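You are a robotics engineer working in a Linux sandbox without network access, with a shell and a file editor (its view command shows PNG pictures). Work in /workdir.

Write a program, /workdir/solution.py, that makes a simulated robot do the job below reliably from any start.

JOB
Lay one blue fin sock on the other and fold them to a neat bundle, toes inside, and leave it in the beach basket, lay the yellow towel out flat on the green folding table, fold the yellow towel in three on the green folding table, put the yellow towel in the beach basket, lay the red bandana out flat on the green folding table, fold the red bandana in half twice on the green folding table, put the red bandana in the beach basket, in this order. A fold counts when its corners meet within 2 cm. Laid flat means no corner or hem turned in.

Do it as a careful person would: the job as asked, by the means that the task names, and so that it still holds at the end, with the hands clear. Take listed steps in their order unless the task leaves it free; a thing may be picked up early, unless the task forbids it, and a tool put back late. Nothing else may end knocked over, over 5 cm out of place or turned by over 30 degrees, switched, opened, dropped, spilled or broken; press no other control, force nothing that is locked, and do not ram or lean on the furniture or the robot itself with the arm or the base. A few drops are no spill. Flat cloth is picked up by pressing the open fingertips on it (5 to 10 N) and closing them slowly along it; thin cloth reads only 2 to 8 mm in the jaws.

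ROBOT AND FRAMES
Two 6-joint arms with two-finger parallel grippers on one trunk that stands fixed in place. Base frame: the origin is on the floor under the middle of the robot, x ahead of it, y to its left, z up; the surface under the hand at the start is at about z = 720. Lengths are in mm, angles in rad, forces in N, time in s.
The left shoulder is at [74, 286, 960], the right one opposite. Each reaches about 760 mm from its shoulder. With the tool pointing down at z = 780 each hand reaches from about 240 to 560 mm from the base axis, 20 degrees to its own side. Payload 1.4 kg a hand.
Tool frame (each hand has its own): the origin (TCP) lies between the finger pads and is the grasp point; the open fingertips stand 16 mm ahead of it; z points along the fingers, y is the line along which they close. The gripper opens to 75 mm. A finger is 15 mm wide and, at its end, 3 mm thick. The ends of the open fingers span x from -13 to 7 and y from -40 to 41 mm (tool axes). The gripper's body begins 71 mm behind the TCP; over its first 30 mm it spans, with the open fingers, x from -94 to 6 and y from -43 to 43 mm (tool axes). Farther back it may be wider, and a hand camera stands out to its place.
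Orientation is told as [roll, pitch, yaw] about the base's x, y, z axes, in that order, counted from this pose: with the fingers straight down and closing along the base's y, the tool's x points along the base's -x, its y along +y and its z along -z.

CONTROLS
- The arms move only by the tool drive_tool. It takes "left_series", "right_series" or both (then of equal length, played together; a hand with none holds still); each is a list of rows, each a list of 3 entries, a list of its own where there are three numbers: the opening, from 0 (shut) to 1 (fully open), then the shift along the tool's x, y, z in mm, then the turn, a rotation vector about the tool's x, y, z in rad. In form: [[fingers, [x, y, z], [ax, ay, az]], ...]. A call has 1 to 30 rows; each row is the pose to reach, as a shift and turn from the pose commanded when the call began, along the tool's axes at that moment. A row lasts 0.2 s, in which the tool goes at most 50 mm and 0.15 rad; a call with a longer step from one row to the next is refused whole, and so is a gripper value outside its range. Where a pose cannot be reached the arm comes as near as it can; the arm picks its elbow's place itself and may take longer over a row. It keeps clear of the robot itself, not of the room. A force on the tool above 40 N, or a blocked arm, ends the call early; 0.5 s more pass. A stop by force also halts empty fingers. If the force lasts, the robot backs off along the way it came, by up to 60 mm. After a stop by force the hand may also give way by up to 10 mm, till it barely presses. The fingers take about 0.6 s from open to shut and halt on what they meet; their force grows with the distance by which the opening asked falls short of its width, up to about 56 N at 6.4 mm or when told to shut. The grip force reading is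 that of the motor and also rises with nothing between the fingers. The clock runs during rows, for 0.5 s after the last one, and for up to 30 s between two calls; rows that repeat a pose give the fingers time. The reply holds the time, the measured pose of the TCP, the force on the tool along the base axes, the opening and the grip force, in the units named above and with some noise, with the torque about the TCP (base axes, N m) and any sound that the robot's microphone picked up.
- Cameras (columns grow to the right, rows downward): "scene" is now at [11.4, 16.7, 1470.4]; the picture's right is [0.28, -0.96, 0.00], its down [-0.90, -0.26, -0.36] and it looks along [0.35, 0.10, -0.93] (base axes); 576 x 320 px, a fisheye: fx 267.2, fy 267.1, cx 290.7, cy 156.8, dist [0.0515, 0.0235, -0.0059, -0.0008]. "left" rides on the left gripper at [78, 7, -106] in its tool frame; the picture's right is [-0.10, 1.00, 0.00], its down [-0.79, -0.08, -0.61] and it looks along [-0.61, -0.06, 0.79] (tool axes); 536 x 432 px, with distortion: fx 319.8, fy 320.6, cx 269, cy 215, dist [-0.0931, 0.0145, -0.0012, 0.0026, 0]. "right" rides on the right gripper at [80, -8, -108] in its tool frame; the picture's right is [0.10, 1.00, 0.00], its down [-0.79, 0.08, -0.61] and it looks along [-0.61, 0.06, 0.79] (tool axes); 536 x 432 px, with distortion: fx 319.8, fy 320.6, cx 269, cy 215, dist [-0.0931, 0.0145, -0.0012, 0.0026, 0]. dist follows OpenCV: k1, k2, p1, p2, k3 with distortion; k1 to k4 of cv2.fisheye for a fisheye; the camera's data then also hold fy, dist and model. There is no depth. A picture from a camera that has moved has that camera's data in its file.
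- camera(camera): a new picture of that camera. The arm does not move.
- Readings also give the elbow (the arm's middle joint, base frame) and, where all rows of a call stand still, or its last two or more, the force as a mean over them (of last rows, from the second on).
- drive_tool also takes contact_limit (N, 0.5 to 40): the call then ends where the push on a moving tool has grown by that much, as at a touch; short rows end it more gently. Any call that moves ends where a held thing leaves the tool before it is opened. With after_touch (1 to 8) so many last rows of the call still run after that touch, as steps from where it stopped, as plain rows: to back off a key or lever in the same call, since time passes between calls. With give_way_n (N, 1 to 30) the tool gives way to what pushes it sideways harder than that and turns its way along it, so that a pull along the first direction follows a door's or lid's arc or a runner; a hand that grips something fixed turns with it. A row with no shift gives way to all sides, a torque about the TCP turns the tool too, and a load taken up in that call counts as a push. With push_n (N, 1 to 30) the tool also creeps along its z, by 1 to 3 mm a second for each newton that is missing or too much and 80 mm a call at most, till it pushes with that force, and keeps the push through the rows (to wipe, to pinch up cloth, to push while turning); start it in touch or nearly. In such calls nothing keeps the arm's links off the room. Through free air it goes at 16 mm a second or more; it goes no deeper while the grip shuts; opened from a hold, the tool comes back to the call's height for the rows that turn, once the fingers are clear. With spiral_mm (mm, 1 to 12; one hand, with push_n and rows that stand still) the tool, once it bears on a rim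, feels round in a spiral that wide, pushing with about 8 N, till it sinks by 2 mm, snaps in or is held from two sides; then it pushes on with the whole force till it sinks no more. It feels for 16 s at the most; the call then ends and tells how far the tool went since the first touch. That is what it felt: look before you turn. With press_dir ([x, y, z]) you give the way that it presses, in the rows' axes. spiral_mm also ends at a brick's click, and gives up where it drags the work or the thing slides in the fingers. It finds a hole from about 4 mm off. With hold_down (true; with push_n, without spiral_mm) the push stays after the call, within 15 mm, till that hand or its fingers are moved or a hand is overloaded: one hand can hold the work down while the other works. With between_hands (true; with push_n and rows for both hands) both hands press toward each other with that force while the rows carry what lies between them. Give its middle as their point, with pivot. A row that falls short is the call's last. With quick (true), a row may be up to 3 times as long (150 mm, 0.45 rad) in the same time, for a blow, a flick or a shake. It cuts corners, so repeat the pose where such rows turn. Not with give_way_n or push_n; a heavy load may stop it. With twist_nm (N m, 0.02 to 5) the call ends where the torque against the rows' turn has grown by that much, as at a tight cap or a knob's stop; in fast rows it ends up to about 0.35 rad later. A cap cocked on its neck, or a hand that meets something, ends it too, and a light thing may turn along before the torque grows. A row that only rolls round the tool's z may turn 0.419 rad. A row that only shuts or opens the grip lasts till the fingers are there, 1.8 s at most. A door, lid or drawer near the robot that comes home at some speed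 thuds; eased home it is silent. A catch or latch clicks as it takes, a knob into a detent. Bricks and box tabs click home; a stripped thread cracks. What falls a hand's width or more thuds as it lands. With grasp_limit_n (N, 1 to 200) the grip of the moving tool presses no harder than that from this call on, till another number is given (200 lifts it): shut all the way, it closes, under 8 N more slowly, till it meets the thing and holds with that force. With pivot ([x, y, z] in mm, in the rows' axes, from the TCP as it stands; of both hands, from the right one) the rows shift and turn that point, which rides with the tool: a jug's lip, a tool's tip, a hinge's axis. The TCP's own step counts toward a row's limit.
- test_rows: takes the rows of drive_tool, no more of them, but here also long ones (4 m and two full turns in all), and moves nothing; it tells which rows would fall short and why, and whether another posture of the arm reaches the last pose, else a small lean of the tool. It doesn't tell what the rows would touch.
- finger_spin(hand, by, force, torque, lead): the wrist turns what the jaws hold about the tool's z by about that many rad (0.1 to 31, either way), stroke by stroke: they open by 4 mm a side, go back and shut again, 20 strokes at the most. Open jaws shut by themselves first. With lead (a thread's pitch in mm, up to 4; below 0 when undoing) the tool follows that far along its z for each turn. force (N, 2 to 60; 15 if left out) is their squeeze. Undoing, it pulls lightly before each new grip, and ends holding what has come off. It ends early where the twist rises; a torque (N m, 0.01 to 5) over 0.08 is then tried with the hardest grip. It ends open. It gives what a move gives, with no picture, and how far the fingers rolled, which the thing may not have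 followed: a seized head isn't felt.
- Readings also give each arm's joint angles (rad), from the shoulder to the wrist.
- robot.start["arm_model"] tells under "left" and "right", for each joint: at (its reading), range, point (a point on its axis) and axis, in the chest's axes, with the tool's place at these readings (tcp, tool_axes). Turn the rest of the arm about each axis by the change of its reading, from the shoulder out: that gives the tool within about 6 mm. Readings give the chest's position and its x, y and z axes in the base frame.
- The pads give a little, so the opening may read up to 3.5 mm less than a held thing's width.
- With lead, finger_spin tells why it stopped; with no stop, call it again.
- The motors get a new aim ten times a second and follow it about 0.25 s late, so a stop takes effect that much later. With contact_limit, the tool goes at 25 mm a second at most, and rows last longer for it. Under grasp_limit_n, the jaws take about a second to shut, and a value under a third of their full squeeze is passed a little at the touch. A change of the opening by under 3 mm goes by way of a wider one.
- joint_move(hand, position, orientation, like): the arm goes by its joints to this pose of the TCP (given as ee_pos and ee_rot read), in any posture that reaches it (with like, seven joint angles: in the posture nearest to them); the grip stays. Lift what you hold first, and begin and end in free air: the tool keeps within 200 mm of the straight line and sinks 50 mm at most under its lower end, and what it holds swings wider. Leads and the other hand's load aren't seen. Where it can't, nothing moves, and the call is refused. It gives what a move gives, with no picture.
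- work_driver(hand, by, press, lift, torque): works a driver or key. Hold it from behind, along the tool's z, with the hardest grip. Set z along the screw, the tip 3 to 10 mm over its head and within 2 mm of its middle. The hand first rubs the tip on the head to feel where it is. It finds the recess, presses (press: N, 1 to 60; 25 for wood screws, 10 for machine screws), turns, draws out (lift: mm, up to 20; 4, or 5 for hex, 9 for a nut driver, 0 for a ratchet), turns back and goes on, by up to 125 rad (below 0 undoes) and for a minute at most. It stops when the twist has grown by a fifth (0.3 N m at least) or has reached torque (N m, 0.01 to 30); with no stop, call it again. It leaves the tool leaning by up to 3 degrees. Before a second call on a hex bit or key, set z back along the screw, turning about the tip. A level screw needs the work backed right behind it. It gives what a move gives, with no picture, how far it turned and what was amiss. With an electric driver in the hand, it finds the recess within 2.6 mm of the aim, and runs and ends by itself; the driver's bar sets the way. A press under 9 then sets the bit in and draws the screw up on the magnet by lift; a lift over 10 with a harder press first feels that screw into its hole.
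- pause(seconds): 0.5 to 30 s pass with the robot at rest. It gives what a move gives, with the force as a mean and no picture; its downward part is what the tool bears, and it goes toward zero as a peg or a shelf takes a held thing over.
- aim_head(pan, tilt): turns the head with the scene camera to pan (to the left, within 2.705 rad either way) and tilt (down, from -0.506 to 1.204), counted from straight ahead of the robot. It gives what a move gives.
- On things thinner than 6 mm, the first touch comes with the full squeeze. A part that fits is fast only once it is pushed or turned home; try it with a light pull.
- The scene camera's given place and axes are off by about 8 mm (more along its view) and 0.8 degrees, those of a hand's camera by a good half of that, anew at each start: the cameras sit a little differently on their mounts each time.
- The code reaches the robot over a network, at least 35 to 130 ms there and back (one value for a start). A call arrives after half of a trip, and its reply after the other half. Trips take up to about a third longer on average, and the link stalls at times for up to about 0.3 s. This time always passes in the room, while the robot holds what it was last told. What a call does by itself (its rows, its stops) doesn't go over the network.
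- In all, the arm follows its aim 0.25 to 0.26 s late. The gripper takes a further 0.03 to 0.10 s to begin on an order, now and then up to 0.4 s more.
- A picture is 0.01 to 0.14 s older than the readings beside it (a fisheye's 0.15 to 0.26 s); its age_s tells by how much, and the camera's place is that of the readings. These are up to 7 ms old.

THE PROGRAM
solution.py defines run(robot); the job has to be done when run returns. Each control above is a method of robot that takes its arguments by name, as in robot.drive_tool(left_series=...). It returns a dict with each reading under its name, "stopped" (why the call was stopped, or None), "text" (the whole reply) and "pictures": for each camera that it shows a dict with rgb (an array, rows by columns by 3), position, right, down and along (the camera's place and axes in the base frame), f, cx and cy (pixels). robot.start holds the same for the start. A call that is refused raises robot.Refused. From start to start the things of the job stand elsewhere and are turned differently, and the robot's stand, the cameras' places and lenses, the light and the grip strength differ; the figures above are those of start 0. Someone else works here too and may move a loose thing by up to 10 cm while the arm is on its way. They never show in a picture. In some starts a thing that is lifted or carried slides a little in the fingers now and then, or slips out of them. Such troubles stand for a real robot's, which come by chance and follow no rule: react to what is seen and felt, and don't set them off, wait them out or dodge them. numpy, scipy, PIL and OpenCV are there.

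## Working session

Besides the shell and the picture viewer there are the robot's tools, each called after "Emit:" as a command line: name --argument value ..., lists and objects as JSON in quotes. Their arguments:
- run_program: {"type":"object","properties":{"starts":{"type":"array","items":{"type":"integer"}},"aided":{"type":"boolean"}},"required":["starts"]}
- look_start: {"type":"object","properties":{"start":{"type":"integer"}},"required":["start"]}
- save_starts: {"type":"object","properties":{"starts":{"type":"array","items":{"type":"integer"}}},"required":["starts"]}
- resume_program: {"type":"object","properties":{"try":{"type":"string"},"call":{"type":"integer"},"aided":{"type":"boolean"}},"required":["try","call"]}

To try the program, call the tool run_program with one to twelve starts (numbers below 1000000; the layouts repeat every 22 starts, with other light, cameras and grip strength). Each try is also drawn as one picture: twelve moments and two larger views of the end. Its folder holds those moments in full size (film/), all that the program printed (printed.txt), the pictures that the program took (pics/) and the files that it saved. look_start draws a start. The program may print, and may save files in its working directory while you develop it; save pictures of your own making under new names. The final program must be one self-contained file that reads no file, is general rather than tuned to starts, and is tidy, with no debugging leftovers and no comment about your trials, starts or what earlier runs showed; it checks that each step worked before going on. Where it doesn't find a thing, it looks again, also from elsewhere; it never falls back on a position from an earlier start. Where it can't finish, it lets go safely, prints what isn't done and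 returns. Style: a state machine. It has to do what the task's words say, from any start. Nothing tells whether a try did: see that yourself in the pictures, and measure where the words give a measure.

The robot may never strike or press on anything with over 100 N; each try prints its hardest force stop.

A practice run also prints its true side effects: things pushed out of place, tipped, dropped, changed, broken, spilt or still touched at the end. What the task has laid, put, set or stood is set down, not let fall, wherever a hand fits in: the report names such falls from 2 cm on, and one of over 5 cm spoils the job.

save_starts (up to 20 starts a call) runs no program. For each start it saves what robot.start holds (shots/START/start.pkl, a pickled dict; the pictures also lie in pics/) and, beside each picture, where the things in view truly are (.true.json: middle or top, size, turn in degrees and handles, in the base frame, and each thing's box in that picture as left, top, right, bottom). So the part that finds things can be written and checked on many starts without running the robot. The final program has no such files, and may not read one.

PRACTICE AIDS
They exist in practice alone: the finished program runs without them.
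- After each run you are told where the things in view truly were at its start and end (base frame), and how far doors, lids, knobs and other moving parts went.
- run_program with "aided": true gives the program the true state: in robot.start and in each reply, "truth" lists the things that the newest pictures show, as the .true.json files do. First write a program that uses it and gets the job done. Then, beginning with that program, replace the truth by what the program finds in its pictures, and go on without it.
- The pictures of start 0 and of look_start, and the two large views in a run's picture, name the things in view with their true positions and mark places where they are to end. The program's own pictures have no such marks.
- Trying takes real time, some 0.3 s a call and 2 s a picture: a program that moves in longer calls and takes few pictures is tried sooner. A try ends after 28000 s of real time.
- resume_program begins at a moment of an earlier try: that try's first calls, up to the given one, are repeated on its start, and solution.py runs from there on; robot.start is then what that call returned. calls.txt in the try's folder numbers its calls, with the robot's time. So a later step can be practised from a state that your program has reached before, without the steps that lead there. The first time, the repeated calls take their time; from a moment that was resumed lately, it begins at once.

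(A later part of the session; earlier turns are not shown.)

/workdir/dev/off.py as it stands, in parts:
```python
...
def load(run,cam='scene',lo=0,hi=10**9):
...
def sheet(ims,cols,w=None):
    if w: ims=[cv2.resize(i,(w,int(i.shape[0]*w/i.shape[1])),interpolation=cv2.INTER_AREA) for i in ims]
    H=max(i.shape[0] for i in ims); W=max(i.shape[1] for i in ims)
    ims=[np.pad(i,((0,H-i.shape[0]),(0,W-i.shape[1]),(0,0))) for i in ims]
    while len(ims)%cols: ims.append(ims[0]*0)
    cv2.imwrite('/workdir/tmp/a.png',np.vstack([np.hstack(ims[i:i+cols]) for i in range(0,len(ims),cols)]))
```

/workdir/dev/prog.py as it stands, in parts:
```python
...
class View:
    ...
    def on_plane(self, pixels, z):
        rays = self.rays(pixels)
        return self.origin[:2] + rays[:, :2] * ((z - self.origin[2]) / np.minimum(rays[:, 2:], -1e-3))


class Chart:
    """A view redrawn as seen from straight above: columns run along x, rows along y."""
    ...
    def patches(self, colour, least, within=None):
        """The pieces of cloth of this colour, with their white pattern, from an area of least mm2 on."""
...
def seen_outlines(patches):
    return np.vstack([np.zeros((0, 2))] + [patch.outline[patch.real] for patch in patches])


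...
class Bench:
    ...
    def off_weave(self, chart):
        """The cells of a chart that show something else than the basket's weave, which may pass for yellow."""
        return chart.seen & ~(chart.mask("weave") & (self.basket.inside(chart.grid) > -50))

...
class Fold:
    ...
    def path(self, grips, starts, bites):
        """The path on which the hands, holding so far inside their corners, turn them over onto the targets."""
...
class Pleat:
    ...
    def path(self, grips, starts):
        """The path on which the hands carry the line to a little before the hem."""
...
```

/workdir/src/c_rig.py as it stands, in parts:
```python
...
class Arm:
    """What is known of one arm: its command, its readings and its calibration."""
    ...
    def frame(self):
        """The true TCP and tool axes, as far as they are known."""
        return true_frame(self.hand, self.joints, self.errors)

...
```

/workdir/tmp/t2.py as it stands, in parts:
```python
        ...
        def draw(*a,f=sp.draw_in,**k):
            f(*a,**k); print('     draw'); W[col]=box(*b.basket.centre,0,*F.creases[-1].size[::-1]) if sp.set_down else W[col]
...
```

```bash
cd /workdir && f(){ echo "== $1"; F=full W=135 dev/ev 082 $1 "^\[($2) " | grep -v "width\|pinch {\|SETBACK\|STATE"; }; f 23 "52[345]|533|59[67]|95[89]"; dev/ev 082 23 "table|basket" | head -5; python3 dev/pp.py 380 4 082 23:829 >/dev/null 2>&1; ls runs/082_start23/dbg | awk -F_ '($2>46&&$2<60)||($2>236&&$2<250)||($2>386&&$2<394)||($2>822&&$2<831)||($2>515&&$2<526)' | tr '\n' ' '; cat dev/pp.py
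```

```text
== 23
[523] l [552 244.12 1164 -1.31 0.24 0.91 0 ] off [-3 0 4] F [-0.9 0.4 -0.3] w 1.60
[523] r [552 -100.6 1164 1.57 0.03 -1.01 0 ] off [-3 0 -0] F [-2.2 -2.4 -2.2] w 2.30
[523] sweep [1.63 2.66 1.58 0.92 2.63 2.51 2.46]
[524] l [522 244.12 854 -1.31 0.06 0.21 0 ] off [-7 -3 -6] F [-2 0.1 -0.8] w 1.60
[524] r [522 -100.6 854 1.57 0 -0.22 0 ] off [1 -2 -10] F [-1.3 -1 -0.5] w 2.30
[525] STOPPED stopped in row 7 left hand: the arm was blocked; the commanded pose is now the measured one
[525] l [646 248.62 728 -1.31 0.14 0.38 0 ] off [-19 -3 -21] F [4.9 -1.1 -0.8] w 1.60
[525] r [646 -105.1 728 1.57 0.15 -0.46 0 ] off [-1 6 4] F [0.6 0.2 0.5] w 2.30
[533] STOPPED stopped in row 9 left hand: the arm was blocked; the commanded pose is now the measured one
[533] l [673.28 168.64 780 -0.83 0.52 0.37 55 ] off [-16 3 -33] F [4.4 -0.9 -1.4] w 54.60
[533] r [393.28 40.64 780 -0.83 -0 0 55 ] off [-1 1 5] F [0.9 -0.4 0.1] w 54.20
[596] l [522 259.06 850 -1.57 0 0.21 0 ] off [-1 -6 -7] F [0.2 0.1 0.2] w 2
[596] r [522 -115.54 850 1.57 -0 -0.21 0 ] off [4 1 -12] F [1.7 1 -0.1] w 1.90
[597] STOPPED stopped in row 7 left hand: the arm was blocked; the commanded pose is now the measured one
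[597] l [646 263.56 728 -1.57 0.02 0.34 0 ] off [-26 -4 -30] F [3.6 -0.9 -0.3] w 2
[597] r [646 -120.04 728 1.57 0.14 -0.46 0 ] off [0 8 6] F [-0.3 -0.2 -0.3] w 1.90
[958] l [300.7 217.81 732 -1.89 0.5 0.1 51 ] off [1 1 1] F [-1.6 0.3 1.1] w 51.10
[959] STOPPED stopped in row 4 left hand: the force on the tool passed its limit at 40 N the readings are from after the stop; th
[959] l [289.85 222.65 714.31 -1.88 0.49 0.06 51 ] off [10 -3 10] F [0.3 -0.1 0.9] w 51.10
[89] basket 1.92 2.36 [3 -3] -0.02
[92] STATE put the socks in the basket DONE
[96] basket 3.20 3.86 [0 -6] -0.03
[96] STATE check the socks in the basket DONE
[456] basket 1.61 1.96 [-15 3] 0.02
008_0049_sockfold.jpg 009_0050_sockfold.jpg 010_0056_sockfold.jpg 032_0239_towel.jpg 033_0245_towel.jpg 054_0389_towel.jpg 055_0390_towel.jpg 114_0829_bandana.jpg 115_0830_bandana.jpg """pp.py w cols run s:call,... raw pictures nearest to the calls (f = last film)"""
import sys; sys.path.insert(0,'/workdir/dev')
from off import *
out=[]
for a in sys.argv[4:]:
    s,ks=a.split(':'); run=f'/workdir/runs/{sys.argv[3]}_start{s}'
    M=sorted(glob.glob(run+'/meta/*.pkl')); P=sorted([p for p in glob.glob(run+'/pics/*.png') if not os.path.basename(p).startswith('000')],key=lambda p:int(os.path.basename(p).split('_')[0])); P=P[max(0,len(P)-len(M)):]
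    for k in ks.split(','):
        if k=='f': im=cv2.imread(sorted(glob.glob(run+'/film/*.png'))[-1]); t=s+' end'
        else:
            i=int(np.argmin([abs(int(m[-8:-4])-int(k)) for m in M])); m=pickle.load(open(M[i],'rb'))
            im=np.ascontiguousarray(m['picture']['rgb'][...,::-1]) if 'rgb' in m['picture'] else cv2.imread(P[i]); t=s+' '+M[i][-8:-4]
        cv2.putText(im,t,(3,20),0,0.7,(255,255,255),2); out.append(im)
sheet(out,int(sys.argv[2]),int(sys.argv[1]))
```

```bash
cd /workdir && python3 - <<'E'
import pickle,cv2,numpy as np,glob
np.set_printoptions(suppress=True,precision=1)
print(pickle.load(open('dev/cache/23.pkl','rb')))
import sys; sys.path.insert(0,'dev')
from off import *
R='runs/082_start23/'
F=sorted(glob.glob(R+'film/*')); print(F)
sheet([cv2.imread(p) for p in [F[5],F[6],R+'dbg/009_0050_sockfold.jpg',R+'dbg/032_0239_towel.jpg',R+'dbg/055_0390_towel.jpg',R+'dbg/114_0829_bandana.jpg']],3,520)
E
F=full W=135 dev/ev 082 23 "^\[(5[1-3]|24[0-2]|39[1-3]|82[89]) "
```

```text
({'scene': array([-1.2,  5.1, -3.8, -0.7,  1. , -8.3]), 'left': array([  2.4,   6. ,   3.4, -10.4,   3.4,  -4.2]), 'right': array([ 0.3,  1.1, -1.7, -9.3, -1.4,  1.2])}, {'left': array([   0.1,   12. ,   -6.2, -104.8,  -11.2,   19.8,  -22.9,    1.8,
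          7.5]), 'right': array([ -8. ,  -4.7, -13.3,  25.8,  23.8,  56.2,   0.9,  -3.9,  -7.1])}, (array([528. ,  84.5]), 0.0, array([ 648., 1155.])), (array([ 401.5, -349. ]), np.float64(0.008726646259971648), array([397., 288.])))
['runs/082_start23/film/00_0s.png', 'runs/082_start23/film/01_661s.png', 'runs/082_start23/film/02_1044s.png', 'runs/082_start23/film/03_1196s.png', 'runs/082_start23/film/04_1394s.png', 'runs/082_start23/film/05_1460s.png', 'runs/082_start23/film/06_1584s.png', 'runs/082_start23/film/07_1674s.png', 'runs/082_start23/film/08_1841s.png', 'runs/082_start23/film/09_1849s.png', 'runs/082_start23/film/10_1862s.png', 'runs/082_start23/film/11_1892s.png']
[51] l [544.47 107.36 780 -1.36 0.23 0.05 70 ] off [-4 2 -3] F [2.9 -2.5 -1 ] w 69.80
[53] SETBACK the sock is not where it was seen
[53] STATE fold the cuffs over setback
[240] l [590.93 219.21 780 -0.71 0.33 0.02 70 ] off [-5 2 -9] F [4.2 -1.3 -0.4] w 69.60
[240] r [594.99 -60.44 780 0.74 0.5 -0 70 ] off [1 2 5] F [3.3 1.1 0.3] w 69.50
[242] SETBACK the towel is not where it was seen
[242] STATE lay the towel out flat setback
[391] l [589.15 195.36 780 -1.32 0.51 0.02 70 ] off [-8 2 -4] F [3.4 0.1 -0.1] w 69.80
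[391] r [585.38 -53.31 780 1.3 0.6 -0 70 ] off [-2 -0 2] F [0.8 -0.1 0.8] w 69.80
[393] SETBACK the towel is not where it was seen
[393] STATE fold the towel in three setback
[829] rumple 1 1 inf
[829] rumple 1 0.55 inf
[829] rumple 0.50 0.55 inf
[829] rumple 0.50 0.30 inf
[829] rumple 1 0 inf
[829] SETBACK the cannot be slid from where it lies
[829] STATE lay the out flat setback
```

View /workdir/tmp/a.png

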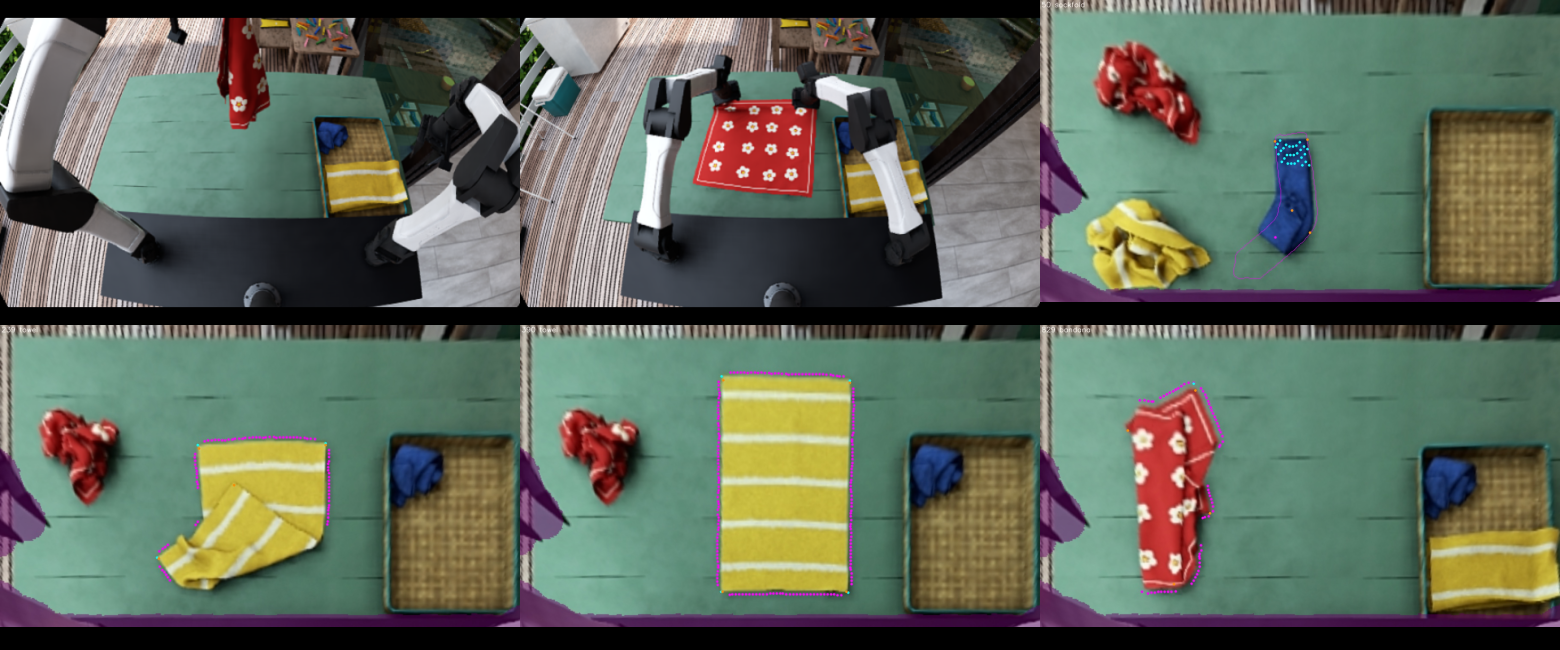

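```bash
cd /workdir && cat src/d_calib.py | cut -c1-200; python3 - <<'E'
import pickle,numpy as np,glob,os,time
np.set_printoptions(suppress=True,linewidth=200)
for f in sorted(glob.glob('dev/cache/*.pkl'),key=os.path.getmtime):
    m,E,*_=pickle.load(open(f,'rb')); print(f[10:-4].rjust(3),time.strftime('%H:%M',time.gmtime(os.path.getmtime(f))),*[' '.join('%d'%v for v in x)+' |' for x in (E['left'],E['right'],m['scene'])])
E
grep -l "calib" runs/*_start23/log.txt; cat dev/off.py | cut -c1-200; cat dev/fake.py | cut -c1-200
```

```text
# ---------------------------------------------------------------- calibration

class Calibration:
    """Finds the joint offsets and camera mounts that make all pictures and touches agree."""

    ARM_SPREAD = np.array([12.0, 20.0, 30.0, 60.0, 30.0, 45.0, 12.0, 6.0, 8.0])
    HAND_SPREAD = np.array([3.5, 3.5, 6.0, 7.0, 7.0, 7.0])
    SCENE_SPREAD = np.array([7.0, 7.0, 12.0, 11.0, 11.0, 11.0])
    LEVEL = TABLE_Z + 4.0

    def __init__(self, scene, patches):
        self.scene = scene
        points = np.vstack([patch.outline[patch.real] for patch in patches])
        self.normals = np.vstack([patch.normals[patch.real] for patch in patches])
        self.marks = scene.pixels(self.lifted(points))
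        self.low, self.high = points.min(0) - 70, points.max(0) + 70
        self.sightings, self.fingertips, self.touches = [], [], []
        self.spread = np.r_[self.SCENE_SPREAD, np.tile(np.r_[self.ARM_SPREAD, self.HAND_SPREAD], 2), 2.0]
        self.values = np.zeros(len(self.spread))

    def lifted(self, points):
        return np.column_stack([points, np.full(len(points), self.LEVEL)])

    @staticmethod
    def share(values, hand):
        """One arm's errors and its camera's mount."""
        part = values[6 + 15 * HANDS.index(hand):][:15]
        return part[:9], part[9:]

    def add_picture(self, arm, view, colour):
        chain, axes = arm_frames(arm.hand, arm.joints)
        view.hidden = gripper_mask(view, chain[4], axes, arm.width)
        patches = Chart(view, self.low, self.high, 1.0, self.LEVEL - TABLE_Z).patches(colour, 1500)
        if sum(patch.real.sum() for patch in patches) > 80:
            points = np.vstack([patch.outline[patch.real] for patch in patches])[::3]
            normals = np.vstack([patch.normals[patch.real] for patch in patches])[::3]
            self.sightings.append((arm.hand, arm.joints, view, view.pixels(self.lifted(points)), normals))
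        dark = grown(shrunk(coloured(cv2.blur(view.image, (3, 3)), "dark"), 1), 2)
        for side in (-1, 1):
            tip = chain[4] + axes @ [6.5, side * (arm.width / 2 + 1.8), 16.0]
            u, v = np.round(view.pixels(tip)).astype(int)
            parts = [part for part in pieces(dark[v - 32:v + 48, u - 32:u + 32], 120) if part[-1].any()]
            if parts:
                rows, cols = np.nonzero(parts[0])
                pixel = np.array([cols[rows <= rows.min() + 3].mean() + u - 32, rows.min() + v - 32])
                self.fingertips.append((arm.hand, view, tip, pixel))

    def add_touch(self, arm):
        self.touches.append((arm.hand, arm.joints))

    def seen_by_hands(self, values):
        return [hand_view(view, hand, joints, *self.share(values, hand)).on_plane(pixels, self.LEVEL)
                for hand, joints, view, pixels, _ in self.sightings]

    def misfits(self, values, pairs):
        """Outline, fingertip, touch and prior misfits, each in units of its spread."""
        marks = self.scene.remounted(values[:6]).on_plane(self.marks, self.LEVEL)
        marks = marks + values[-1] * self.normals
        outline = [((points - marks[index]) * self.normals[index]).sum(1) * weight
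                   for points, (index, weight) in zip(self.seen_by_hands(values), pairs)]
        tips = np.ravel([view.remounted(self.share(values, hand)[1]).pixels(tip) - pixel
                         for hand, view, tip, pixel in self.fingertips]) / 2.5
        heights, drifts = [], []
        for hand, joints in self.touches:
            tcp, axes = true_frame(hand, joints, self.share(values, hand)[0])
            heights.append(((tcp + axes @ [7.0, 0, 16.0])[2] - TABLE_Z) / 0.8)
        for hand in HANDS:
            joints = np.array([0.0, 0.7, 1.6, 0.84, 0.0, 0.0])
            errors = self.share(values, hand)[0]
            drifts.append((true_frame(hand, joints, errors)[0] - arm_frames(hand, joints)[0][4]) / 3.5)
        return np.concatenate([*outline, tips / (1 + tips**2 / 4)**0.25, heights, *drifts, values / self.spread])

    def solve(self):
        """Fits the values and returns how far the outlines typically still lie apart, in mm."""
        apart = []
        for tolerance in (40, 40, 30, 20, 12, 8, 5, 4, 3, 3):
            marks = self.scene.remounted(self.values[:6]).on_plane(self.marks, self.LEVEL)
            marks = marks + self.values[-1] * self.normals
            tree = cKDTree(np.hstack([marks, 1.5 * tolerance * self.normals]))
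            pairs, apart = [], []
            for points, sighting in zip(self.seen_by_hands(self.values), self.sightings):
                gaps, index = tree.query(np.hstack([points, 1.5 * tolerance * sighting[4]]))
                pairs.append((index, 2.0 / math.sqrt(len(points)) / (1 + (gaps / (1.5 * tolerance))**2)))
                apart.append(np.median(abs(((points - marks[index]) * self.normals[index]).sum(1))))
            misfit = self.misfits(self.values, pairs)
            slopes = np.array([self.misfits(self.values + 0.05 * step, pairs) - misfit
                               for step in np.eye(len(self.values))]).T / 0.05
            self.values = self.values - np.linalg.lstsq(slopes, misfit, rcond=None)[0]
        note("calib", np.round(apart, 1), len(self.fingertips), np.round(self.values))  # dbg
        return float(np.median(apart)) if apart else math.inf

    def apply(self, rig):
        rig.mounts["scene"] = self.values[:6]
        for hand, arm in rig.arms.items():
            arm.errors, rig.mounts[hand] = self.share(self.values, hand)
            sent = arm.sent
            arm.resync(arm.pose[GAP])
            arm.sent = sent
 14 14:08 -3 6 -17 47 14 29 5 -1 -1 | 10 0 -14 51 -15 -23 6 -1 -3 | -1 0 -14 3 5 6 |
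 20 14:08 -6 -4 20 -13 7 76 4 -1 2 | 5 -6 -25 -26 -11 -9 -13 0 -6 | -2 11 -15 -8 -13 7 |
  6 14:08 1 2 -12 17 7 -51 0 0 0 | 4 9 -27 -8 -26 -36 -9 3 0 | 3 -1 4 9 7 0 |
 10 14:08 0 0 3 -80 -25 10 -15 3 3 | 3 3 -32 -7 -11 16 -10 0 -4 | 5 10 -4 -4 7 -1 |
 11 14:08 4 2 -8 13 -33 42 1 2 0 | 0 5 -22 -8 7 -1 -8 0 0 | 4 5 10 -6 10 -3 |
  4 14:08 -2 5 -16 -9 -5 51 -6 1 0 | 4 0 -41 78 -11 -88 4 1 -12 | 2 4 -4 11 -3 4 |
  3 15:31 0 6 18 26 18 -53 12 1 3 | -18 12 -31 113 16 -27 18 1 -5 | 1 3 -17 -4 -8 -6 |
  5 15:31 7 6 34 22 -33 6 15 3 6 | -4 7 -17 10 -18 -9 0 2 0 | 1 1 10 -8 -6 9 |
 12 15:31 4 10 -17 -58 -39 28 -17 5 2 | 6 -4 -38 93 -13 -34 7 -1 -12 | 3 4 10 3 3 7 |
 18 17:16 4 4 -8 38 -43 57 6 4 0 | 4 6 0 53 1 9 12 -3 1 | 0 -1 6 4 1 3 |
  2 17:16 -1 -2 1 97 20 -33 20 0 -4 | 7 6 -21 60 -27 1 8 0 -3 | 0 0 -9 11 6 7 |
  1 17:17 2 -1 -31 -80 -8 31 -26 1 -5 | -10 0 -6 25 25 49 3 -4 -1 | -2 7 -24 1 3 -12 |
  8 17:17 -4 -2 -18 45 11 31 4 0 -6 | 9 1 -23 -25 -20 70 -12 -2 -1 | 2 8 -2 -4 6 6 |
  7 17:18 3 5 -6 53 -37 -144 8 9 -1 | 9 3 -16 71 -28 63 12 -2 -2 | -1 0 0 0 0 10 |
  0 22:14 -5 13 -12 68 52 61 13 -7 1 | -6 4 0 3 -10 23 1 2 2 | -1 3 8 -8 0 -10 |
 16 02:01 0 0 -2 12 45 -32 2 -5 0 | -11 5 11 -49 26 40 -6 0 5 | 0 3 11 3 -4 -2 |
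 23 03:21 0 11 -6 -104 -11 19 -22 1 7 | -8 -4 -13 25 23 56 0 -3 -7 | -1 5 -3 0 0 -8 |
 39 03:21 1 6 -1 -1 -32 -44 0 7 2 | 3 6 -10 45 -9 -33 7 0 -2 | 1 1 17 -1 0 -3 |
 35 04:32 -12 -6 4 0 43 6 0 0 -4 | -12 7 -18 5 -2 92 -1 -1 0 | -3 3 -7 0 -9 -7 |
runs/076_start23/log.txt
"""offline access to the pictures of a run"""
import sys,glob,pickle,os,numpy as np,cv2
sys.path.insert(0,'/workdir/dev')
import debug
from prog import *
def load(run,cam='scene',lo=0,hi=10**9):
    st=int(run.rstrip('/').split('start')[-1].split('_')[0])
    f=run+'/calib.pkl' if os.path.exists(run+'/calib.pkl') else f'/workdir/dev/cache/{st}.pkl'
    mounts,E,table,basket=pickle.load(open(f,'rb'))
    b=Bench(None); b.table=Rect(*table); b.basket=Rect(*basket)
    for f in sorted(glob.glob(run+'/meta/*.pkl')):
        n=int(f[-8:-4])
        if not lo<=n<=hi: continue
        m=pickle.load(open(f,'rb'))
        if m['camera'] not in cam: continue
        if 'rgb' not in m['picture']:
            k=sorted(glob.glob(run+'/meta/*.pkl')).index(f)
            pics=sorted([p for p in glob.glob(run+'/pics/*.png') if not os.path.basename(p).startswith('000')],key=lambda p:int(os.path.basename(p).split('_')[0]))
            pics=pics[len(pics)-len(glob.glob(run+'/meta/*.pkl')):]
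            m['picture']['rgb']=cv2.imread(pics[k])[...,::-1]
        v=View(m['picture']); v.balance(np.array([90.,132,112])); c=m['camera']
        if c=='scene': v=v.remounted(mounts['scene'])
        else:
            a=Arm(c,m['reply']); a.errors=E[c]; v=hand_view(v,c,a.joints,a.errors,mounts[c]); v.hidden=gripper_mask(v,*a.frame(),a.width)
        T={}
        for t in m['truth'] or []:
            if 'own_corners' in t: T.setdefault(t['name'].split()[0],[]).append(t)
        yield n,v,b,T
def chart(v,b,step=2.0,height=3.0):
    low,_,high,_=b.table.corners(margin=30); return Chart(v,low,high,step,height)
def sheet(ims,cols,w=None):
    if w: ims=[cv2.resize(i,(w,int(i.shape[0]*w/i.shape[1])),interpolation=cv2.INTER_AREA) for i in ims]
    H=max(i.shape[0] for i in ims); W=max(i.shape[1] for i in ims)
    ims=[np.pad(i,((0,H-i.shape[0]),(0,W-i.shape[1]),(0,0))) for i in ims]
    while len(ims)%cols: ims.append(ims[0]*0)
    cv2.imwrite('/workdir/tmp/a.png',np.vstack([np.hstack(ims[i:i+cols]) for i in range(0,len(ims),cols)]))
"""dry run: kinematic rig with a painted table"""
import sys,pickle,time,traceback; sys.path.insert(0,'/workdir/dev')
import debug,prog
from prog import *
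V.update(tol=(30,40),carry='across',pad=19)
START=pickle.load(open('/workdir/shots/4/start.pkl','rb'))
import glob
HEAD=[m for m in (pickle.load(open(f,'rb')) for f in sorted(glob.glob('/workdir/runs/056_start4/meta/*.pkl'))) if m['camera']=='scene'][0]['picture']
LAY={0:(450,-10,550,400,0),1:(500,60,400,-350,0),2:(500,-140,493,-573,-2),3:(500,-340,400,-750,0),4:(500,-40,562,-427,-4),5:(450,-290,350,-700,0),7:(550,-90,476,-513,2),13:(500,-340,444,-781,-3),14:(5
COL=dict(blue=(30,50,130),yellow=(225,190,50),red=(170,30,35))
class Fake(Rig):
    def __init__(s,lay):
        class R: start=START
        super().__init__(R); tx,ty,bx,by,a=LAY[lay]; s.table=Rect((tx,ty),0,(680,1180)); s.basket=Rect((bx,by),math.radians(a),(396,286)); s.things={}; s.t=0
        R.aim_head=lambda **k:None
    def read(s,r): return r
    def wait(s,t): s.t+=t
    def anchor(s,h): pass
    def play(s,poses,quick=False):
        for h,p in poses.items():
            assert max(s.step_sizes(h,p))<(3.06 if quick else 1.02) and len(p)<=30
            a=s.arms[h]; a.pose=p[-1]; a.sent=a.command_for(p[-1]); a.joints=solve_arm(h,p[-1])[0]; a.width=max(p[-1][GAP],3)
        s.t+=0.6+0.2*len(p)
    def snapshot(s,c):
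        if c=='scene':
            R=spin(UP*s.pan); pic={**HEAD,**{k:R@HEAD[k] for k in('position','right','down','along')},'rgb':np.zeros((320,576,3))}
        else:
            t,A=s.arms[c].frame(); k=SIDE[c]; pic={**START['pictures'][c],'position':t+A@[79,7*k,-107],'right':A@[-.1*k,1,0],'down':A@[-.79,-.08*k,-.61],'along':A@[-.61,-.06*k,.79]}
        v=View(pic); H,W=v.rgb.shape[:2]; px=np.mgrid[:H,:W].reshape(2,-1).T[:,::-1]
        top=np.full((2600,1400,3),60,'u1'); P=lambda p:[np.int32(np.round(p+[100,1300]))]
        cv2.fillPoly(top,P(s.table.corners()),(90,132,112)); cv2.fillPoly(top,P(s.basket.corners()),(135,100,58))
        for k,ps in s.things.items():
            for p in ps: cv2.fillPoly(top,P(p),COL[k])
        v.rgb=cv2.remap(top,np.float32(v.on_plane(px,723)+[100,1300]).reshape(H,W,2),None,cv2.INTER_LINEAR)
        v.rgb[abs(s.basket.inside(v.on_plane(px,760))).reshape(H,W)<4]=(30,120,140); v.balance(np.array([90.,132,112])); return v
def bench(lay):
    b=Bench(Fake(lay)); b.table,b.basket=b.rig.table,b.rig.basket; return b
def tr(name,f):
    t=time.time()
    try: r=f()
    except Setback as e: r='SETBACK %s @%s'%(e,[f.name for f in traceback.extract_tb(e.__traceback__)][1:])
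    except Exception: r=traceback.format_exc()[-500:]
    print('  ',name,r,'%.0fs'%(time.time()-t),flush=True); return r
def box(x,y,a,sx,sy): return [Rect((x,y),a,(sx+8,sy+8)).corners()]
```

```bash
cd /workdir && cat > tmp/v.py <<'E'
import sys; sys.path.insert(0,'dev')
from off import *
o=[];p=[]
for k,xy in ((53,(555,105)),(242,(590,225)),(393,(589,215)),(551,None),(884,None)):
    for n,v,b,T in load('runs/082_start23',('left','right'),k,k):
        xy=np.array(xy or v.on_plane(np.array([[268,215.]]),723)[0]); c=Chart(v,xy-150,xy+150,1.0,3.0); col='blue' if k<100 else 'yellow' if k<500 else 'red'
        P=c.patches(col,600,b.off_weave(c))
        o.append(v.rgb[...,::-1].astype('u1')); p.append(debug.draw(c,[q.outline for q in P],[[xy],seen_outlines(P)[::5]]))
sheet(o+p,5,310)
E
python3 tmp/v.py; grep -h "closer left" runs/082_start23/full.txt | head -40 | dev/lg | sed 's/closer left//; s/\.[0-9]*//g' | cut -d']' -f2- | tr '\n' ' '; echo; grep -h "pinch {" runs/082_start23/full.txt | grep -o "'left': (array(\[[^]]*\]" | sed "s/.*\[//; s/[.,]//g" | tr '\n' ' ' | tr -s ' '
```

```text
  [231 31] [-0 1]   [234 238] [-0 -1 ]   [559 110] [-25 -2 ]   [664 445] [0 0]   [267 292] [-0 -6]   [267 286] [-0 -5]   [326 157] [-3 0]   [458 151] [-2 -2]   [501 187 ] [-2 -4]   [601 175] [-33 -4]   [291 122] [0 0]   [606 205] [3 -1]   [336 287] [-1 -2]   [566 150 ] [-0 16]   [241 148] [-2 2]   [459 495 ] [-5 -8]   [395 268] [-7 -6]   [555 105] [-18 15]   [506 320] [-1 -8]   [307 285] [2 -5]   [251 284] [-2 -0]   [631 96] [-23 0]   [339 70] [0 -1]   [323 343] [0 -15 ]   [309 290 ] [1 -0 ]   [287 170] [2 0]   [258 449] [3 -3]   [323 -27 ] [2 -5]   [609 212] [-5 -1]   [307 243] [-2 -3]   [305 239] [-6 -0]   [280 242] [-2 -2]   [278 239] [-3 0]   [274 240] [-1 -3 ]   [272 237] [0 1]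   [654 100] [-0 -15]   [654 85] [15 0 ] 
246 26 723] 246 224 728] 508 110 715] 659 443 718] 279 298 725] 279 294 725] 336 159 725] 444 146 724] 484 182 727] 553 177 724] 302 128 723] 592 199 724] 338 274 723] 564 144 726] 462 483 721] 381 256 722] 530 125 723] 501 302 721] 316 273 722] 253 268 724] 600 86 722] 340 61 725] 326 320 723] 319 285 722] 298 169 721] 270 440 722] 336 -29 723] 596 207 723] 304 223 723] 279 223 723] 277 221 725] 275 216 728] 278 212 723] 634 76 721] 644 77 719] 
```

View /workdir/tmp/a.png

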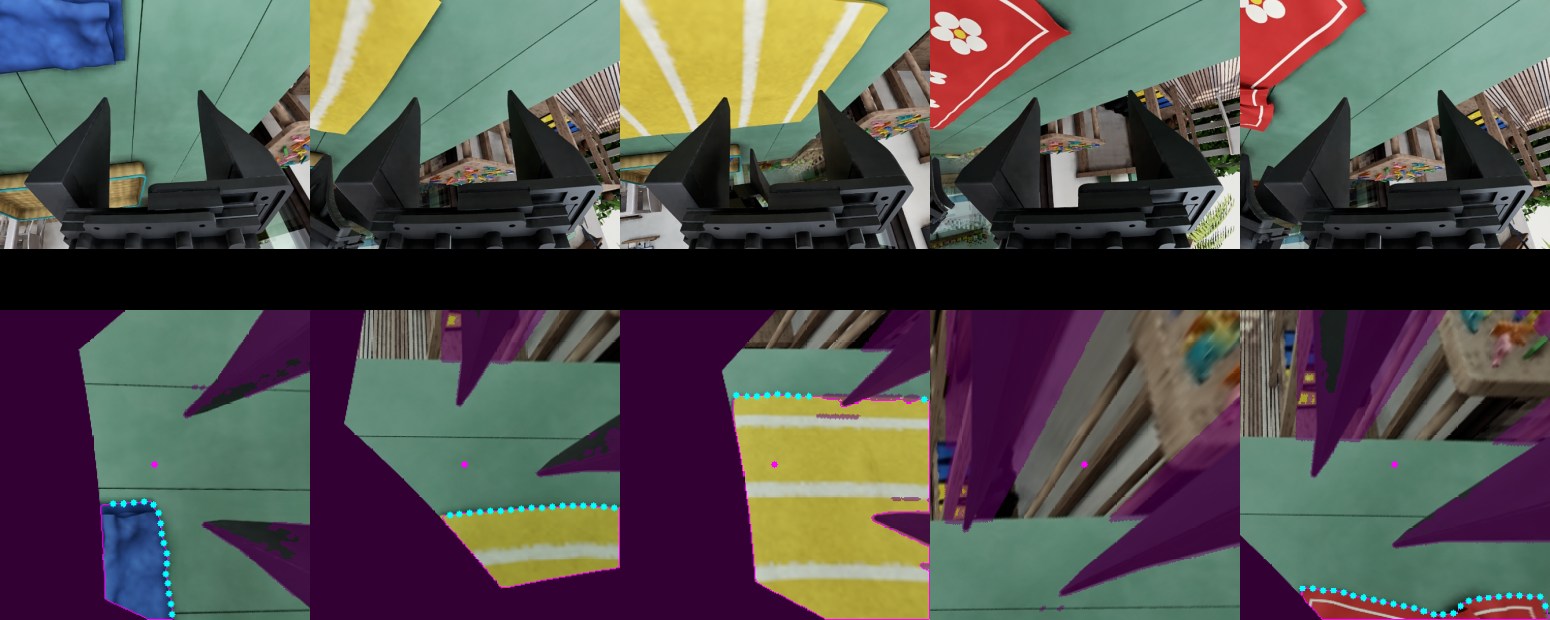

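```bash
cd /workdir && cat > tmp/v.py <<'E'
import sys; sys.path.insert(0,'dev')
from off import *
for f in sorted(glob.glob('runs/082_start23/meta/*.pkl')):
    n=int(f[-8:-4]); m=pickle.load(open(f,'rb'))
    if m['camera']=='left' and m['reply']['left_ee_pos'][0]>480:
        a=Arm('left',m['reply']); t,A=a.frame(); p=m['picture']
        print(n,a.joints.round(2),np.round(m['reply']['left_ee_pos']),(t-m['reply']['left_ee_pos']).round(),(A.T@(p['position']-t)).round(),p.get('age_s'),m['reply']['left_force'])
E
python3 tmp/v.py;  F=full W=135 dev/ev 082 23 "^\[(5[1-9]|6[0-9]) "; sed -n 50,66p runs/082_start23/calls.txt | tr '\n' ';'
```

```text
53 [-0.38  1.3   0.51  1.27 -0.15  0.95] [543. 116. 789.] [ 0. -0. -0.] [  83.    7. -106.] 0.088 [3.3, -0.5, 0.4]
59 [-0.38  1.32  0.51  1.28 -0.15  0.95] [537. 119. 778.] [-0. -0. -0.] [  82.    7. -107.] 0.08 [3.1, -1.1, -1.5]
65 [-0.38  1.28  0.54  1.26 -0.15  0.95] [540. 119. 787.] [0. 1. 0.] [  81.    7. -106.] 0.078 [3.7, -1.4, -1.0]
103 [ 0.22  1.28  0.6   0.7   0.03 -0.05] [659. 438. 792.] [-0.  1. -0.] [  79.    8. -108.] 0.081 [2.6, 0.4, -0.4]
213 [-0.3   1.1   0.88  1.25  0.01  0.48] [490. 189. 800.] [-0. -0.  0.] [  82.    8. -107.] 0.094 [1.7, 0.8, 0.2]
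242 [-0.14  1.32  0.51  1.16 -0.14  0.52] [583. 224. 777.] [ 0.  0. -0.] [  82.    8. -107.] 0.071 [4.2, -0.5, -0.7]
248 [-0.14  1.29  0.54  1.14 -0.15  0.54] [584. 223. 784.] [-0.  0. -0.] [  82.    8. -107.] 0.073 [2.7, -0.6, 0.2]
254 [-0.17  1.3   0.56  1.18 -0.35  1.07] [579. 189. 775.] [-0. -0. -1.] [  82.    8. -107.] 0.095 [4.5, -0.9, -0.7]
314 [-0.18  1.23  0.63  1.04 -0.09  0.33] [589. 204. 793.] [0. 0. 0.] [  82.    8. -107.] 0.09 [2.2, -0.3, 0.2]
393 [-0.11  1.31  0.54  1.22 -0.45  1.13] [579. 204. 778.] [-0.  0. -0.] [  82.    8. -107.] 0.102 [4.2, -0.6, -0.9]
407 [-0.24  1.28  0.58  1.23 -0.47  1.26] [561. 140. 782.] [ 0. -0. -0.] [  82.    7. -107.] 0.096 [3.2, -0.7, -0.1]
512 [-0.37  1.25  0.57  1.25 -0.15  0.96] [542. 122. 796.] [ 0. -1.  0.] [  82.    7. -107.] 0.099 [3.0, -0.6, 1.2]
551 [ 0.03  1.34  0.56  0.84 -0.32  0.51] [646. 283. 765.] [ 0. -0.  0.] [  82.    8. -107.] 0.086 [4.3, -0.5, -0.1]
584 [-0.02  1.13  0.78  1.29  0.01  0.31] [511. 307. 808.] [ 1. -0.  0.] [  83.    8. -106.] 0.097 [0.7, -0.6, 0.5]
665 [-0.33  1.27  0.59  0.83 -0.11  0.21] [615.  99. 790.] [-0. -0. -0.] [  82.    8. -108.] 0.077 [1.7, 0.1, -0.5]
672 [-0.4   1.18  0.86  0.73 -0.13  0.14] [568.  69. 766.] [-1. -0. -1.] [  81.    8. -108.] 0.082 [-0.7, 0.1, -0.4]
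884 [-0.16  1.31  0.53  1.12 -0.14  0.5 ] [586. 215. 777.] [0. 0. 0.] [  82.    8. -107.] 0.084 [5.5, -0.5, -0.8]
890 [-0.15  1.22  0.64  1.03 -0.14  0.51] [598. 215. 797.] [0. 0. 0.] [  82.    8. -107.] 0.093 [2.2, 0.2, 0.2]
1033 [-0.3   1.32  0.52  0.8  -0.17  0.24] [633. 102. 785.] [ 0. -0.  0.] [  82.    8. -107.] 0.087 [2.4, -1.1, 0.4]
1040 [-0.38  1.34  0.56  0.74 -0.17  0.18] [616.  58. 768.] [-0.  0. -1.] [  82.    8. -108.] 0.075 [1.9, -2.0, 0.0]
1048 [-0.32  1.27  0.66  0.65 -0.21  0.22] [636.  84. 787.] [ 0.  0. -0.] [  82.    8. -107.] 0.078 [-4.3, 1.3, 0.4]
1054 [-0.37  1.35  0.56  0.67 -0.2   0.18] [629.  55. 769.] [-0. -0. -0.] [  82.    8. -108.] 0.087 [0.8, -0.3, -0.4]
[51] l [544.47 107.36 780 -1.36 0.23 0.05 70 ] off [-4 2 -3] F [2.9 -2.5 -1 ] w 69.80
[53] SETBACK the sock is not where it was seen
[53] STATE fold the cuffs over setback
[54] l [290.18 441.13 935 0.55 0 0 50 ] off [2 1 -4] F [0.4 -0.8 0.2] w 49.90
[56] SOCKFOLD 1 23120 4488 [273 122] T [[-30 0 15] [-88 -34 1] [130 -58 2] [136 18 4] [-5 -5 23] [-95 -27 6] [119 -58 8] [123 8 
[57] l [544.04 107.15 780 -1.37 0.23 0.05 70 ] off [-4 3 -5] F [3.9 -1.6 -0.7] w 70.20
[59] SETBACK the sock is not where it was seen
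[59] STATE fold the cuffs over setback
[60] l [290.18 441.13 935 0.55 0 0 50 ] off [2 -1 -6] F [1.3 0.4 -0.1] w 49.70
[62] SOCKFOLD 1 23176 4516 [273 122] T [[-31 0 15] [-88 -34 1] [130 -58 2] [136 18 4] [-5 -5 23] [-95 -27 6] [119 -59 8] [123 8 
[63] l [544.44 107.35 780 -1.37 0.23 0.05 70 ] off [-7 5 -10] F [-0.9 0 -0.6] w 69.60
[65] closer left [559.12 110.41] [-25.51 -2.1 ]
[66] l [518.93 105.25 735 -1.37 0.23 -0.06 54 ] off [1 2 4] F [-2.1 -0.3 0.5] w 53.80
[67] l [504.51 109.65 698.07 -1.36 0.19 -0.12 54 ] off [4 -0 17] F [-4.1 1 6 ] w 53.70
[67] pinch {left: [508 110 715] [-4.1 1  6 ] -22}
[68] l [486 105.8 698.07 -1.36 0.19 -0.12 0 ] off [52 -13 52] F [-0.6 1.6 12.6] w 6.60
[68] width {left: 6.6}
[69] l [500.43 101.39 734 -1.37 0.2 -0.11 0 ] off [-1 5 -6] F [0 0.1 0.1] w 6.60
[69] PINCH sock 0 0.04 [[519 105] 0.0 0.2 6.6 6.6 #3:33]
50 73.7 s camera;51 76.4 s drive_tool;52 77.5 s pause;53 77.6 s camera;54 80.8 s drive_tool;55 81.9 s pause;56 82.0 s camera;57 84.7 s drive_tool;58 85.8 s pause;59 85.9 s camera;60 88.6 s drive_tool;61 89.7 s pause;62 89.8 s camera;63 92.6 s drive_tool;64 93.7 s pause;65 93.8 s camera;66 95.8 s drive_tool;
```

```bash
cd /workdir && python3 dev/pp.py 310 5 082 23:53,59,65,393,407; cat > tmp/cl.py <<'E'
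import glob,re,pickle,numpy as np,collections
D=collections.defaultdict(list)
for f in glob.glob('runs/0[6-8]*/full.txt'):
    s=int(f.split('start')[1].split('/')[0])
    for l in open(f):
        m=re.match(r'\[(\d+) \d+s\] closer (\w+) \[(.*?)\] \[(.*?)\]',l)
        if m:
            p=np.array(m[3].split(),float); d=np.array(m[4].split(),float); b=np.array([60,300 if m[2]=='left' else -300]); r=np.linalg.norm(p-b)
            if r>440:
                try: q=pickle.load(open(f[:-8]+'meta/%04d.pkl'%int(m[1]),'rb'))['reply'][m[2]+'_joint angles']
                except: continue
                D[s,m[2]].append((q[3],d@(p-b)/r))
for k in sorted(D,key=lambda k:pickle.load(open(f'dev/cache/{k[0]}.pkl','rb'))[1][k[1]][6]):
    E=pickle.load(open(f'dev/cache/{k[0]}.pkl','rb'))[1][k[1]]; A=np.array(D[k])
    print(k,E[[2,3,6]].round(),[(int(np.median(A[m,1])),int(m.sum())) if m.any() else None for m in (A[:,0]<0.58,(A[:,0]>=0.58)&(A[:,0]<0.7),A[:,0]>=0.7)])
E
python3 tmp/cl.py; sed -n 97,116p src/a_geometry.py; sed -n 154,224p src/a_geometry.py
```

```text
(1, 'left') [-31. -80. -27.] [(5, 1), (-13, 3), (0, 2)]
(23, 'left') [  -6. -105.  -23.] [(-23, 5), (0, 8), (-2, 4)]
(12, 'left') [-18. -59. -17.] [(-1, 8), (9, 3), (1, 6)]
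(10, 'left') [  4. -81. -15.] [(-6, 5), (0, 10), (0, 8)]
(20, 'right') [-26. -26. -13.] [(4, 7), (4, 12), (2, 2)]
(8, 'right') [-24. -26. -13.] [(-2, 3), (0, 11), (1, 5)]
(10, 'right') [-33.  -7. -11.] [(-9, 2), (0, 17), (0, 10)]
(6, 'right') [-27.  -9. -10.] [(6, 2), (1, 9), (0, 3)]
(11, 'right') [-22.  -9.  -9.] [None, (5, 5), None]
(16, 'right') [ 11. -50.  -7.] [(-5, 1), (-4, 7), (-4, 3)]
(4, 'left') [-16. -10.  -6.] [(0, 3), (0, 5), (-1, 4)]
(35, 'right') [-19.   6.  -2.] [None, (0, 2), (1, 8)]
(5, 'right') [-17.  10.  -1.] [None, (0, 2), (0, 9)]
(35, 'left') [ 5. -0. -1.] [None, (0, 3), (0, 3)]
(6, 'left') [-12.  18.  -0.] [(3, 1), (3, 3), (1, 15)]
(39, 'left') [-1. -2. -0.] [None, (-2, 1), (-1, 6)]
(23, 'right') [-13.  26.   1.] [None, (0, 8), (0, 17)]
(0, 'right') [1. 3. 1.] [None, (-2, 3), (-3, 24)]
(11, 'left') [-9. 14.  2.] [None, None, (3, 7)]
(16, 'left') [-2. 13.  2.] [None, None, (0, 14)]
(1, 'right') [-6. 25.  4.] [None, (2, 1), (-1, 8)]
(20, 'left') [ 20. -14.   4.] [None, (3, 3), (0, 22)]
(4, 'right') [-41.  79.   4.] [None, None, (0, 6)]
(8, 'left') [-19.  46.   5.] [None, (-3, 2), (0, 17)]
(14, 'left') [-17.  48.   6.] [(8, 3), (7, 10), (3, 29)]
(14, 'right') [-14.  51.   7.] [None, (2, 2), (1, 26)]
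(39, 'right') [-10.  46.   8.] [None, None, (-1, 8)]
(12, 'right') [-39.  94.   8.] [None, None, (0, 11)]
(2, 'right') [-22.  60.   8.] [None, None, (0, 18)]
(7, 'left') [-6. 54.  9.] [None, None, (0, 21)]
(3, 'left') [19. 26. 12.] [None, None, (-1, 24)]
(7, 'right') [-16.  71.  12.] [None, None, (0, 32)]
(0, 'left') [-12.  68.  14.] [None, None, (-1, 34)]
(5, 'left') [34. 22. 16.] [None, None, (-1, 8)]
(3, 'right') [-32. 113.  18.] [None, (4, 2), (5, 26)]
(2, 'left') [ 2. 97. 21.] [None, None, (0, 22)]
def solve_arm(hand, pose):
    """Joint angles (signed as on the right arm) for a pose, and the reach to spare in mm."""
    axes = tool_axes(pose)
    x, y, z = axes.T
    wrist = pose[:3] - axes @ (WRIST_TO_TCP + TCP_TO_TIP)
    q1 = heading(wrist[:2] - ARM_BASE[hand])
    out = np.array([math.cos(q1), math.sin(q1), 0.0])
    pitch = math.atan2(z @ out, z[2]) % (2 * math.pi)
    q5 = math.asin(max(-1.0, min(1.0, z[1] * out[0] - z[0] * out[1])))
    hinge = out * math.cos(pitch) - UP * math.sin(pitch)
    q6 = math.atan2(-(hinge @ y), hinge @ x)
    r = math.hypot(*(wrist[:2] - ARM_BASE[hand])) - 20.0 - WRIST_LINK * math.sin(pitch)
    h = wrist[2] - SHOULDER_Z - WRIST_LINK * math.cos(pitch)
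    span = math.hypot(r, h)
    cosine = (span**2 - UPPER_ARM**2 - FOREARM**2) / (2 * UPPER_ARM * FOREARM)
    bend = math.acos(max(-1.0, min(1.0, cosine)))
    q2 = math.atan2(r, h) - math.atan2(FOREARM * math.sin(bend), UPPER_ARM + FOREARM * math.cos(bend))
    q3 = bend + ELBOW_CRANK
    return np.array([q1, q2, q3, pitch - q2 - q3, q5, q6]), UPPER_ARM + FOREARM - span

def plate_gap(hand, q):
    """How far the hand and wrist keep from the plate that carries the arms."""
    balls = arm_balls(hand, q)[1:len(TOOL_BALLS) + 2]
    plate = np.clip(balls[:, :3], [-100, -410, 0], [PLATE_FRONT, 410, 895])
    return (dist(balls[:, :3], plate) - np.minimum(balls[:, 3], 46) - PLATE_MARGINS).min()


def within_reach(hand, pose, spare=12.0):
    """Whether the arm takes this pose clear of its joint stops, its own plate and the table."""
    q, left_over = solve_arm(hand, pose)
    if left_over < spare or not (abs(q[0]) < 2.3 and -1.2 < q[1] < 1.95 and q[2] < 2.92
                                 and abs(q[3]) < 1.42 and abs(q[4]) < 1.3 and abs(q[5]) < 1.95):
        return False
    balls = arm_balls(hand, q)[2:len(TOOL_BALLS)]
    margin = 13 + np.clip((dist(pose[:2], ARM_BASE[hand]) - 480) / 3, 0, 25)
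    return bool(plate_gap(hand, q) > margin and (balls[:, 2] - balls[:, 3] > TABLE_Z + 8).all())


def balls_gap(a, b):
    """The least distance between two sets of balls, or between each two of two rows of such sets."""
    a, b = a[..., :, None, :], b[..., None, :, :]
    return (dist(a[..., :3], b[..., :3]) - a[..., 3] - b[..., 3]).min((-1, -2))


def pose_balls(hand, pose):
    return arm_balls(hand, solve_arm(hand, pose)[0])


def arms_gap(poses):
    """The distance between the two arms at these poses."""
    return balls_gap(*(pose_balls(hand, poses[hand]) for hand in HANDS))


def outward(hand, xy):
    """The heading from the arm's base to a point."""
    return heading(np.asarray(xy[:2], float) - ARM_BASE[hand])


def stance(hand, xy, height, yaw=None, tilt=0.0, gap=0.0, max_tilt=2.1, min_tilt=-0.4, spare=16.0):
    """The pose at this height over the table that leans most nearly by tilt; None if there is none."""
    yaw = outward(hand, xy) if yaw is None else yaw
    leans = tilt + 0.1 * np.array(sorted(range(-12, 22), key=abs))
    for lean in leans[(leans <= max(max_tilt, tilt)) & (leans >= min(min_tilt, tilt))]:
        pose = np.array([xy[0], xy[1], TABLE_Z + height, yaw, lean, 0.0, gap])
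        if within_reach(hand, pose, spare):
            return pose
    return None


def leaned(hand, pose, lean):
    """The pose with the fingers leaning further away from the arm's base."""
    pose = np.array(pose, float)
    pose[TILT:GAP] += lean * direction(outward(hand, pose) - pose[YAW])
    return pose


LEANS = 0.08 * np.array(sorted(range(-6, 28), key=abs))


def poise(hand, xy, height, yaw=None, lean=(0.0, 0.0), spare=16.0):
    """A pose for carrying, as near to this yaw and lean (base axes) as the arm allows; None if there is none."""
    bearing = outward(hand, xy)
    twist = 0.0 if yaw is None else np.clip(yaw - bearing, -MAX_TWIST, MAX_TWIST)
    for yaw in bearing + np.linspace(twist, 0.0, 1 + int(abs(twist) / 0.2)):
        pose = np.array([xy[0], xy[1], TABLE_Z + height, yaw, *turned(lean, -yaw), 0.0])
        for more in LEANS:
            if within_reach(hand, leaned(hand, pose, more), spare):
                return leaned(hand, pose, more)
    return None
```

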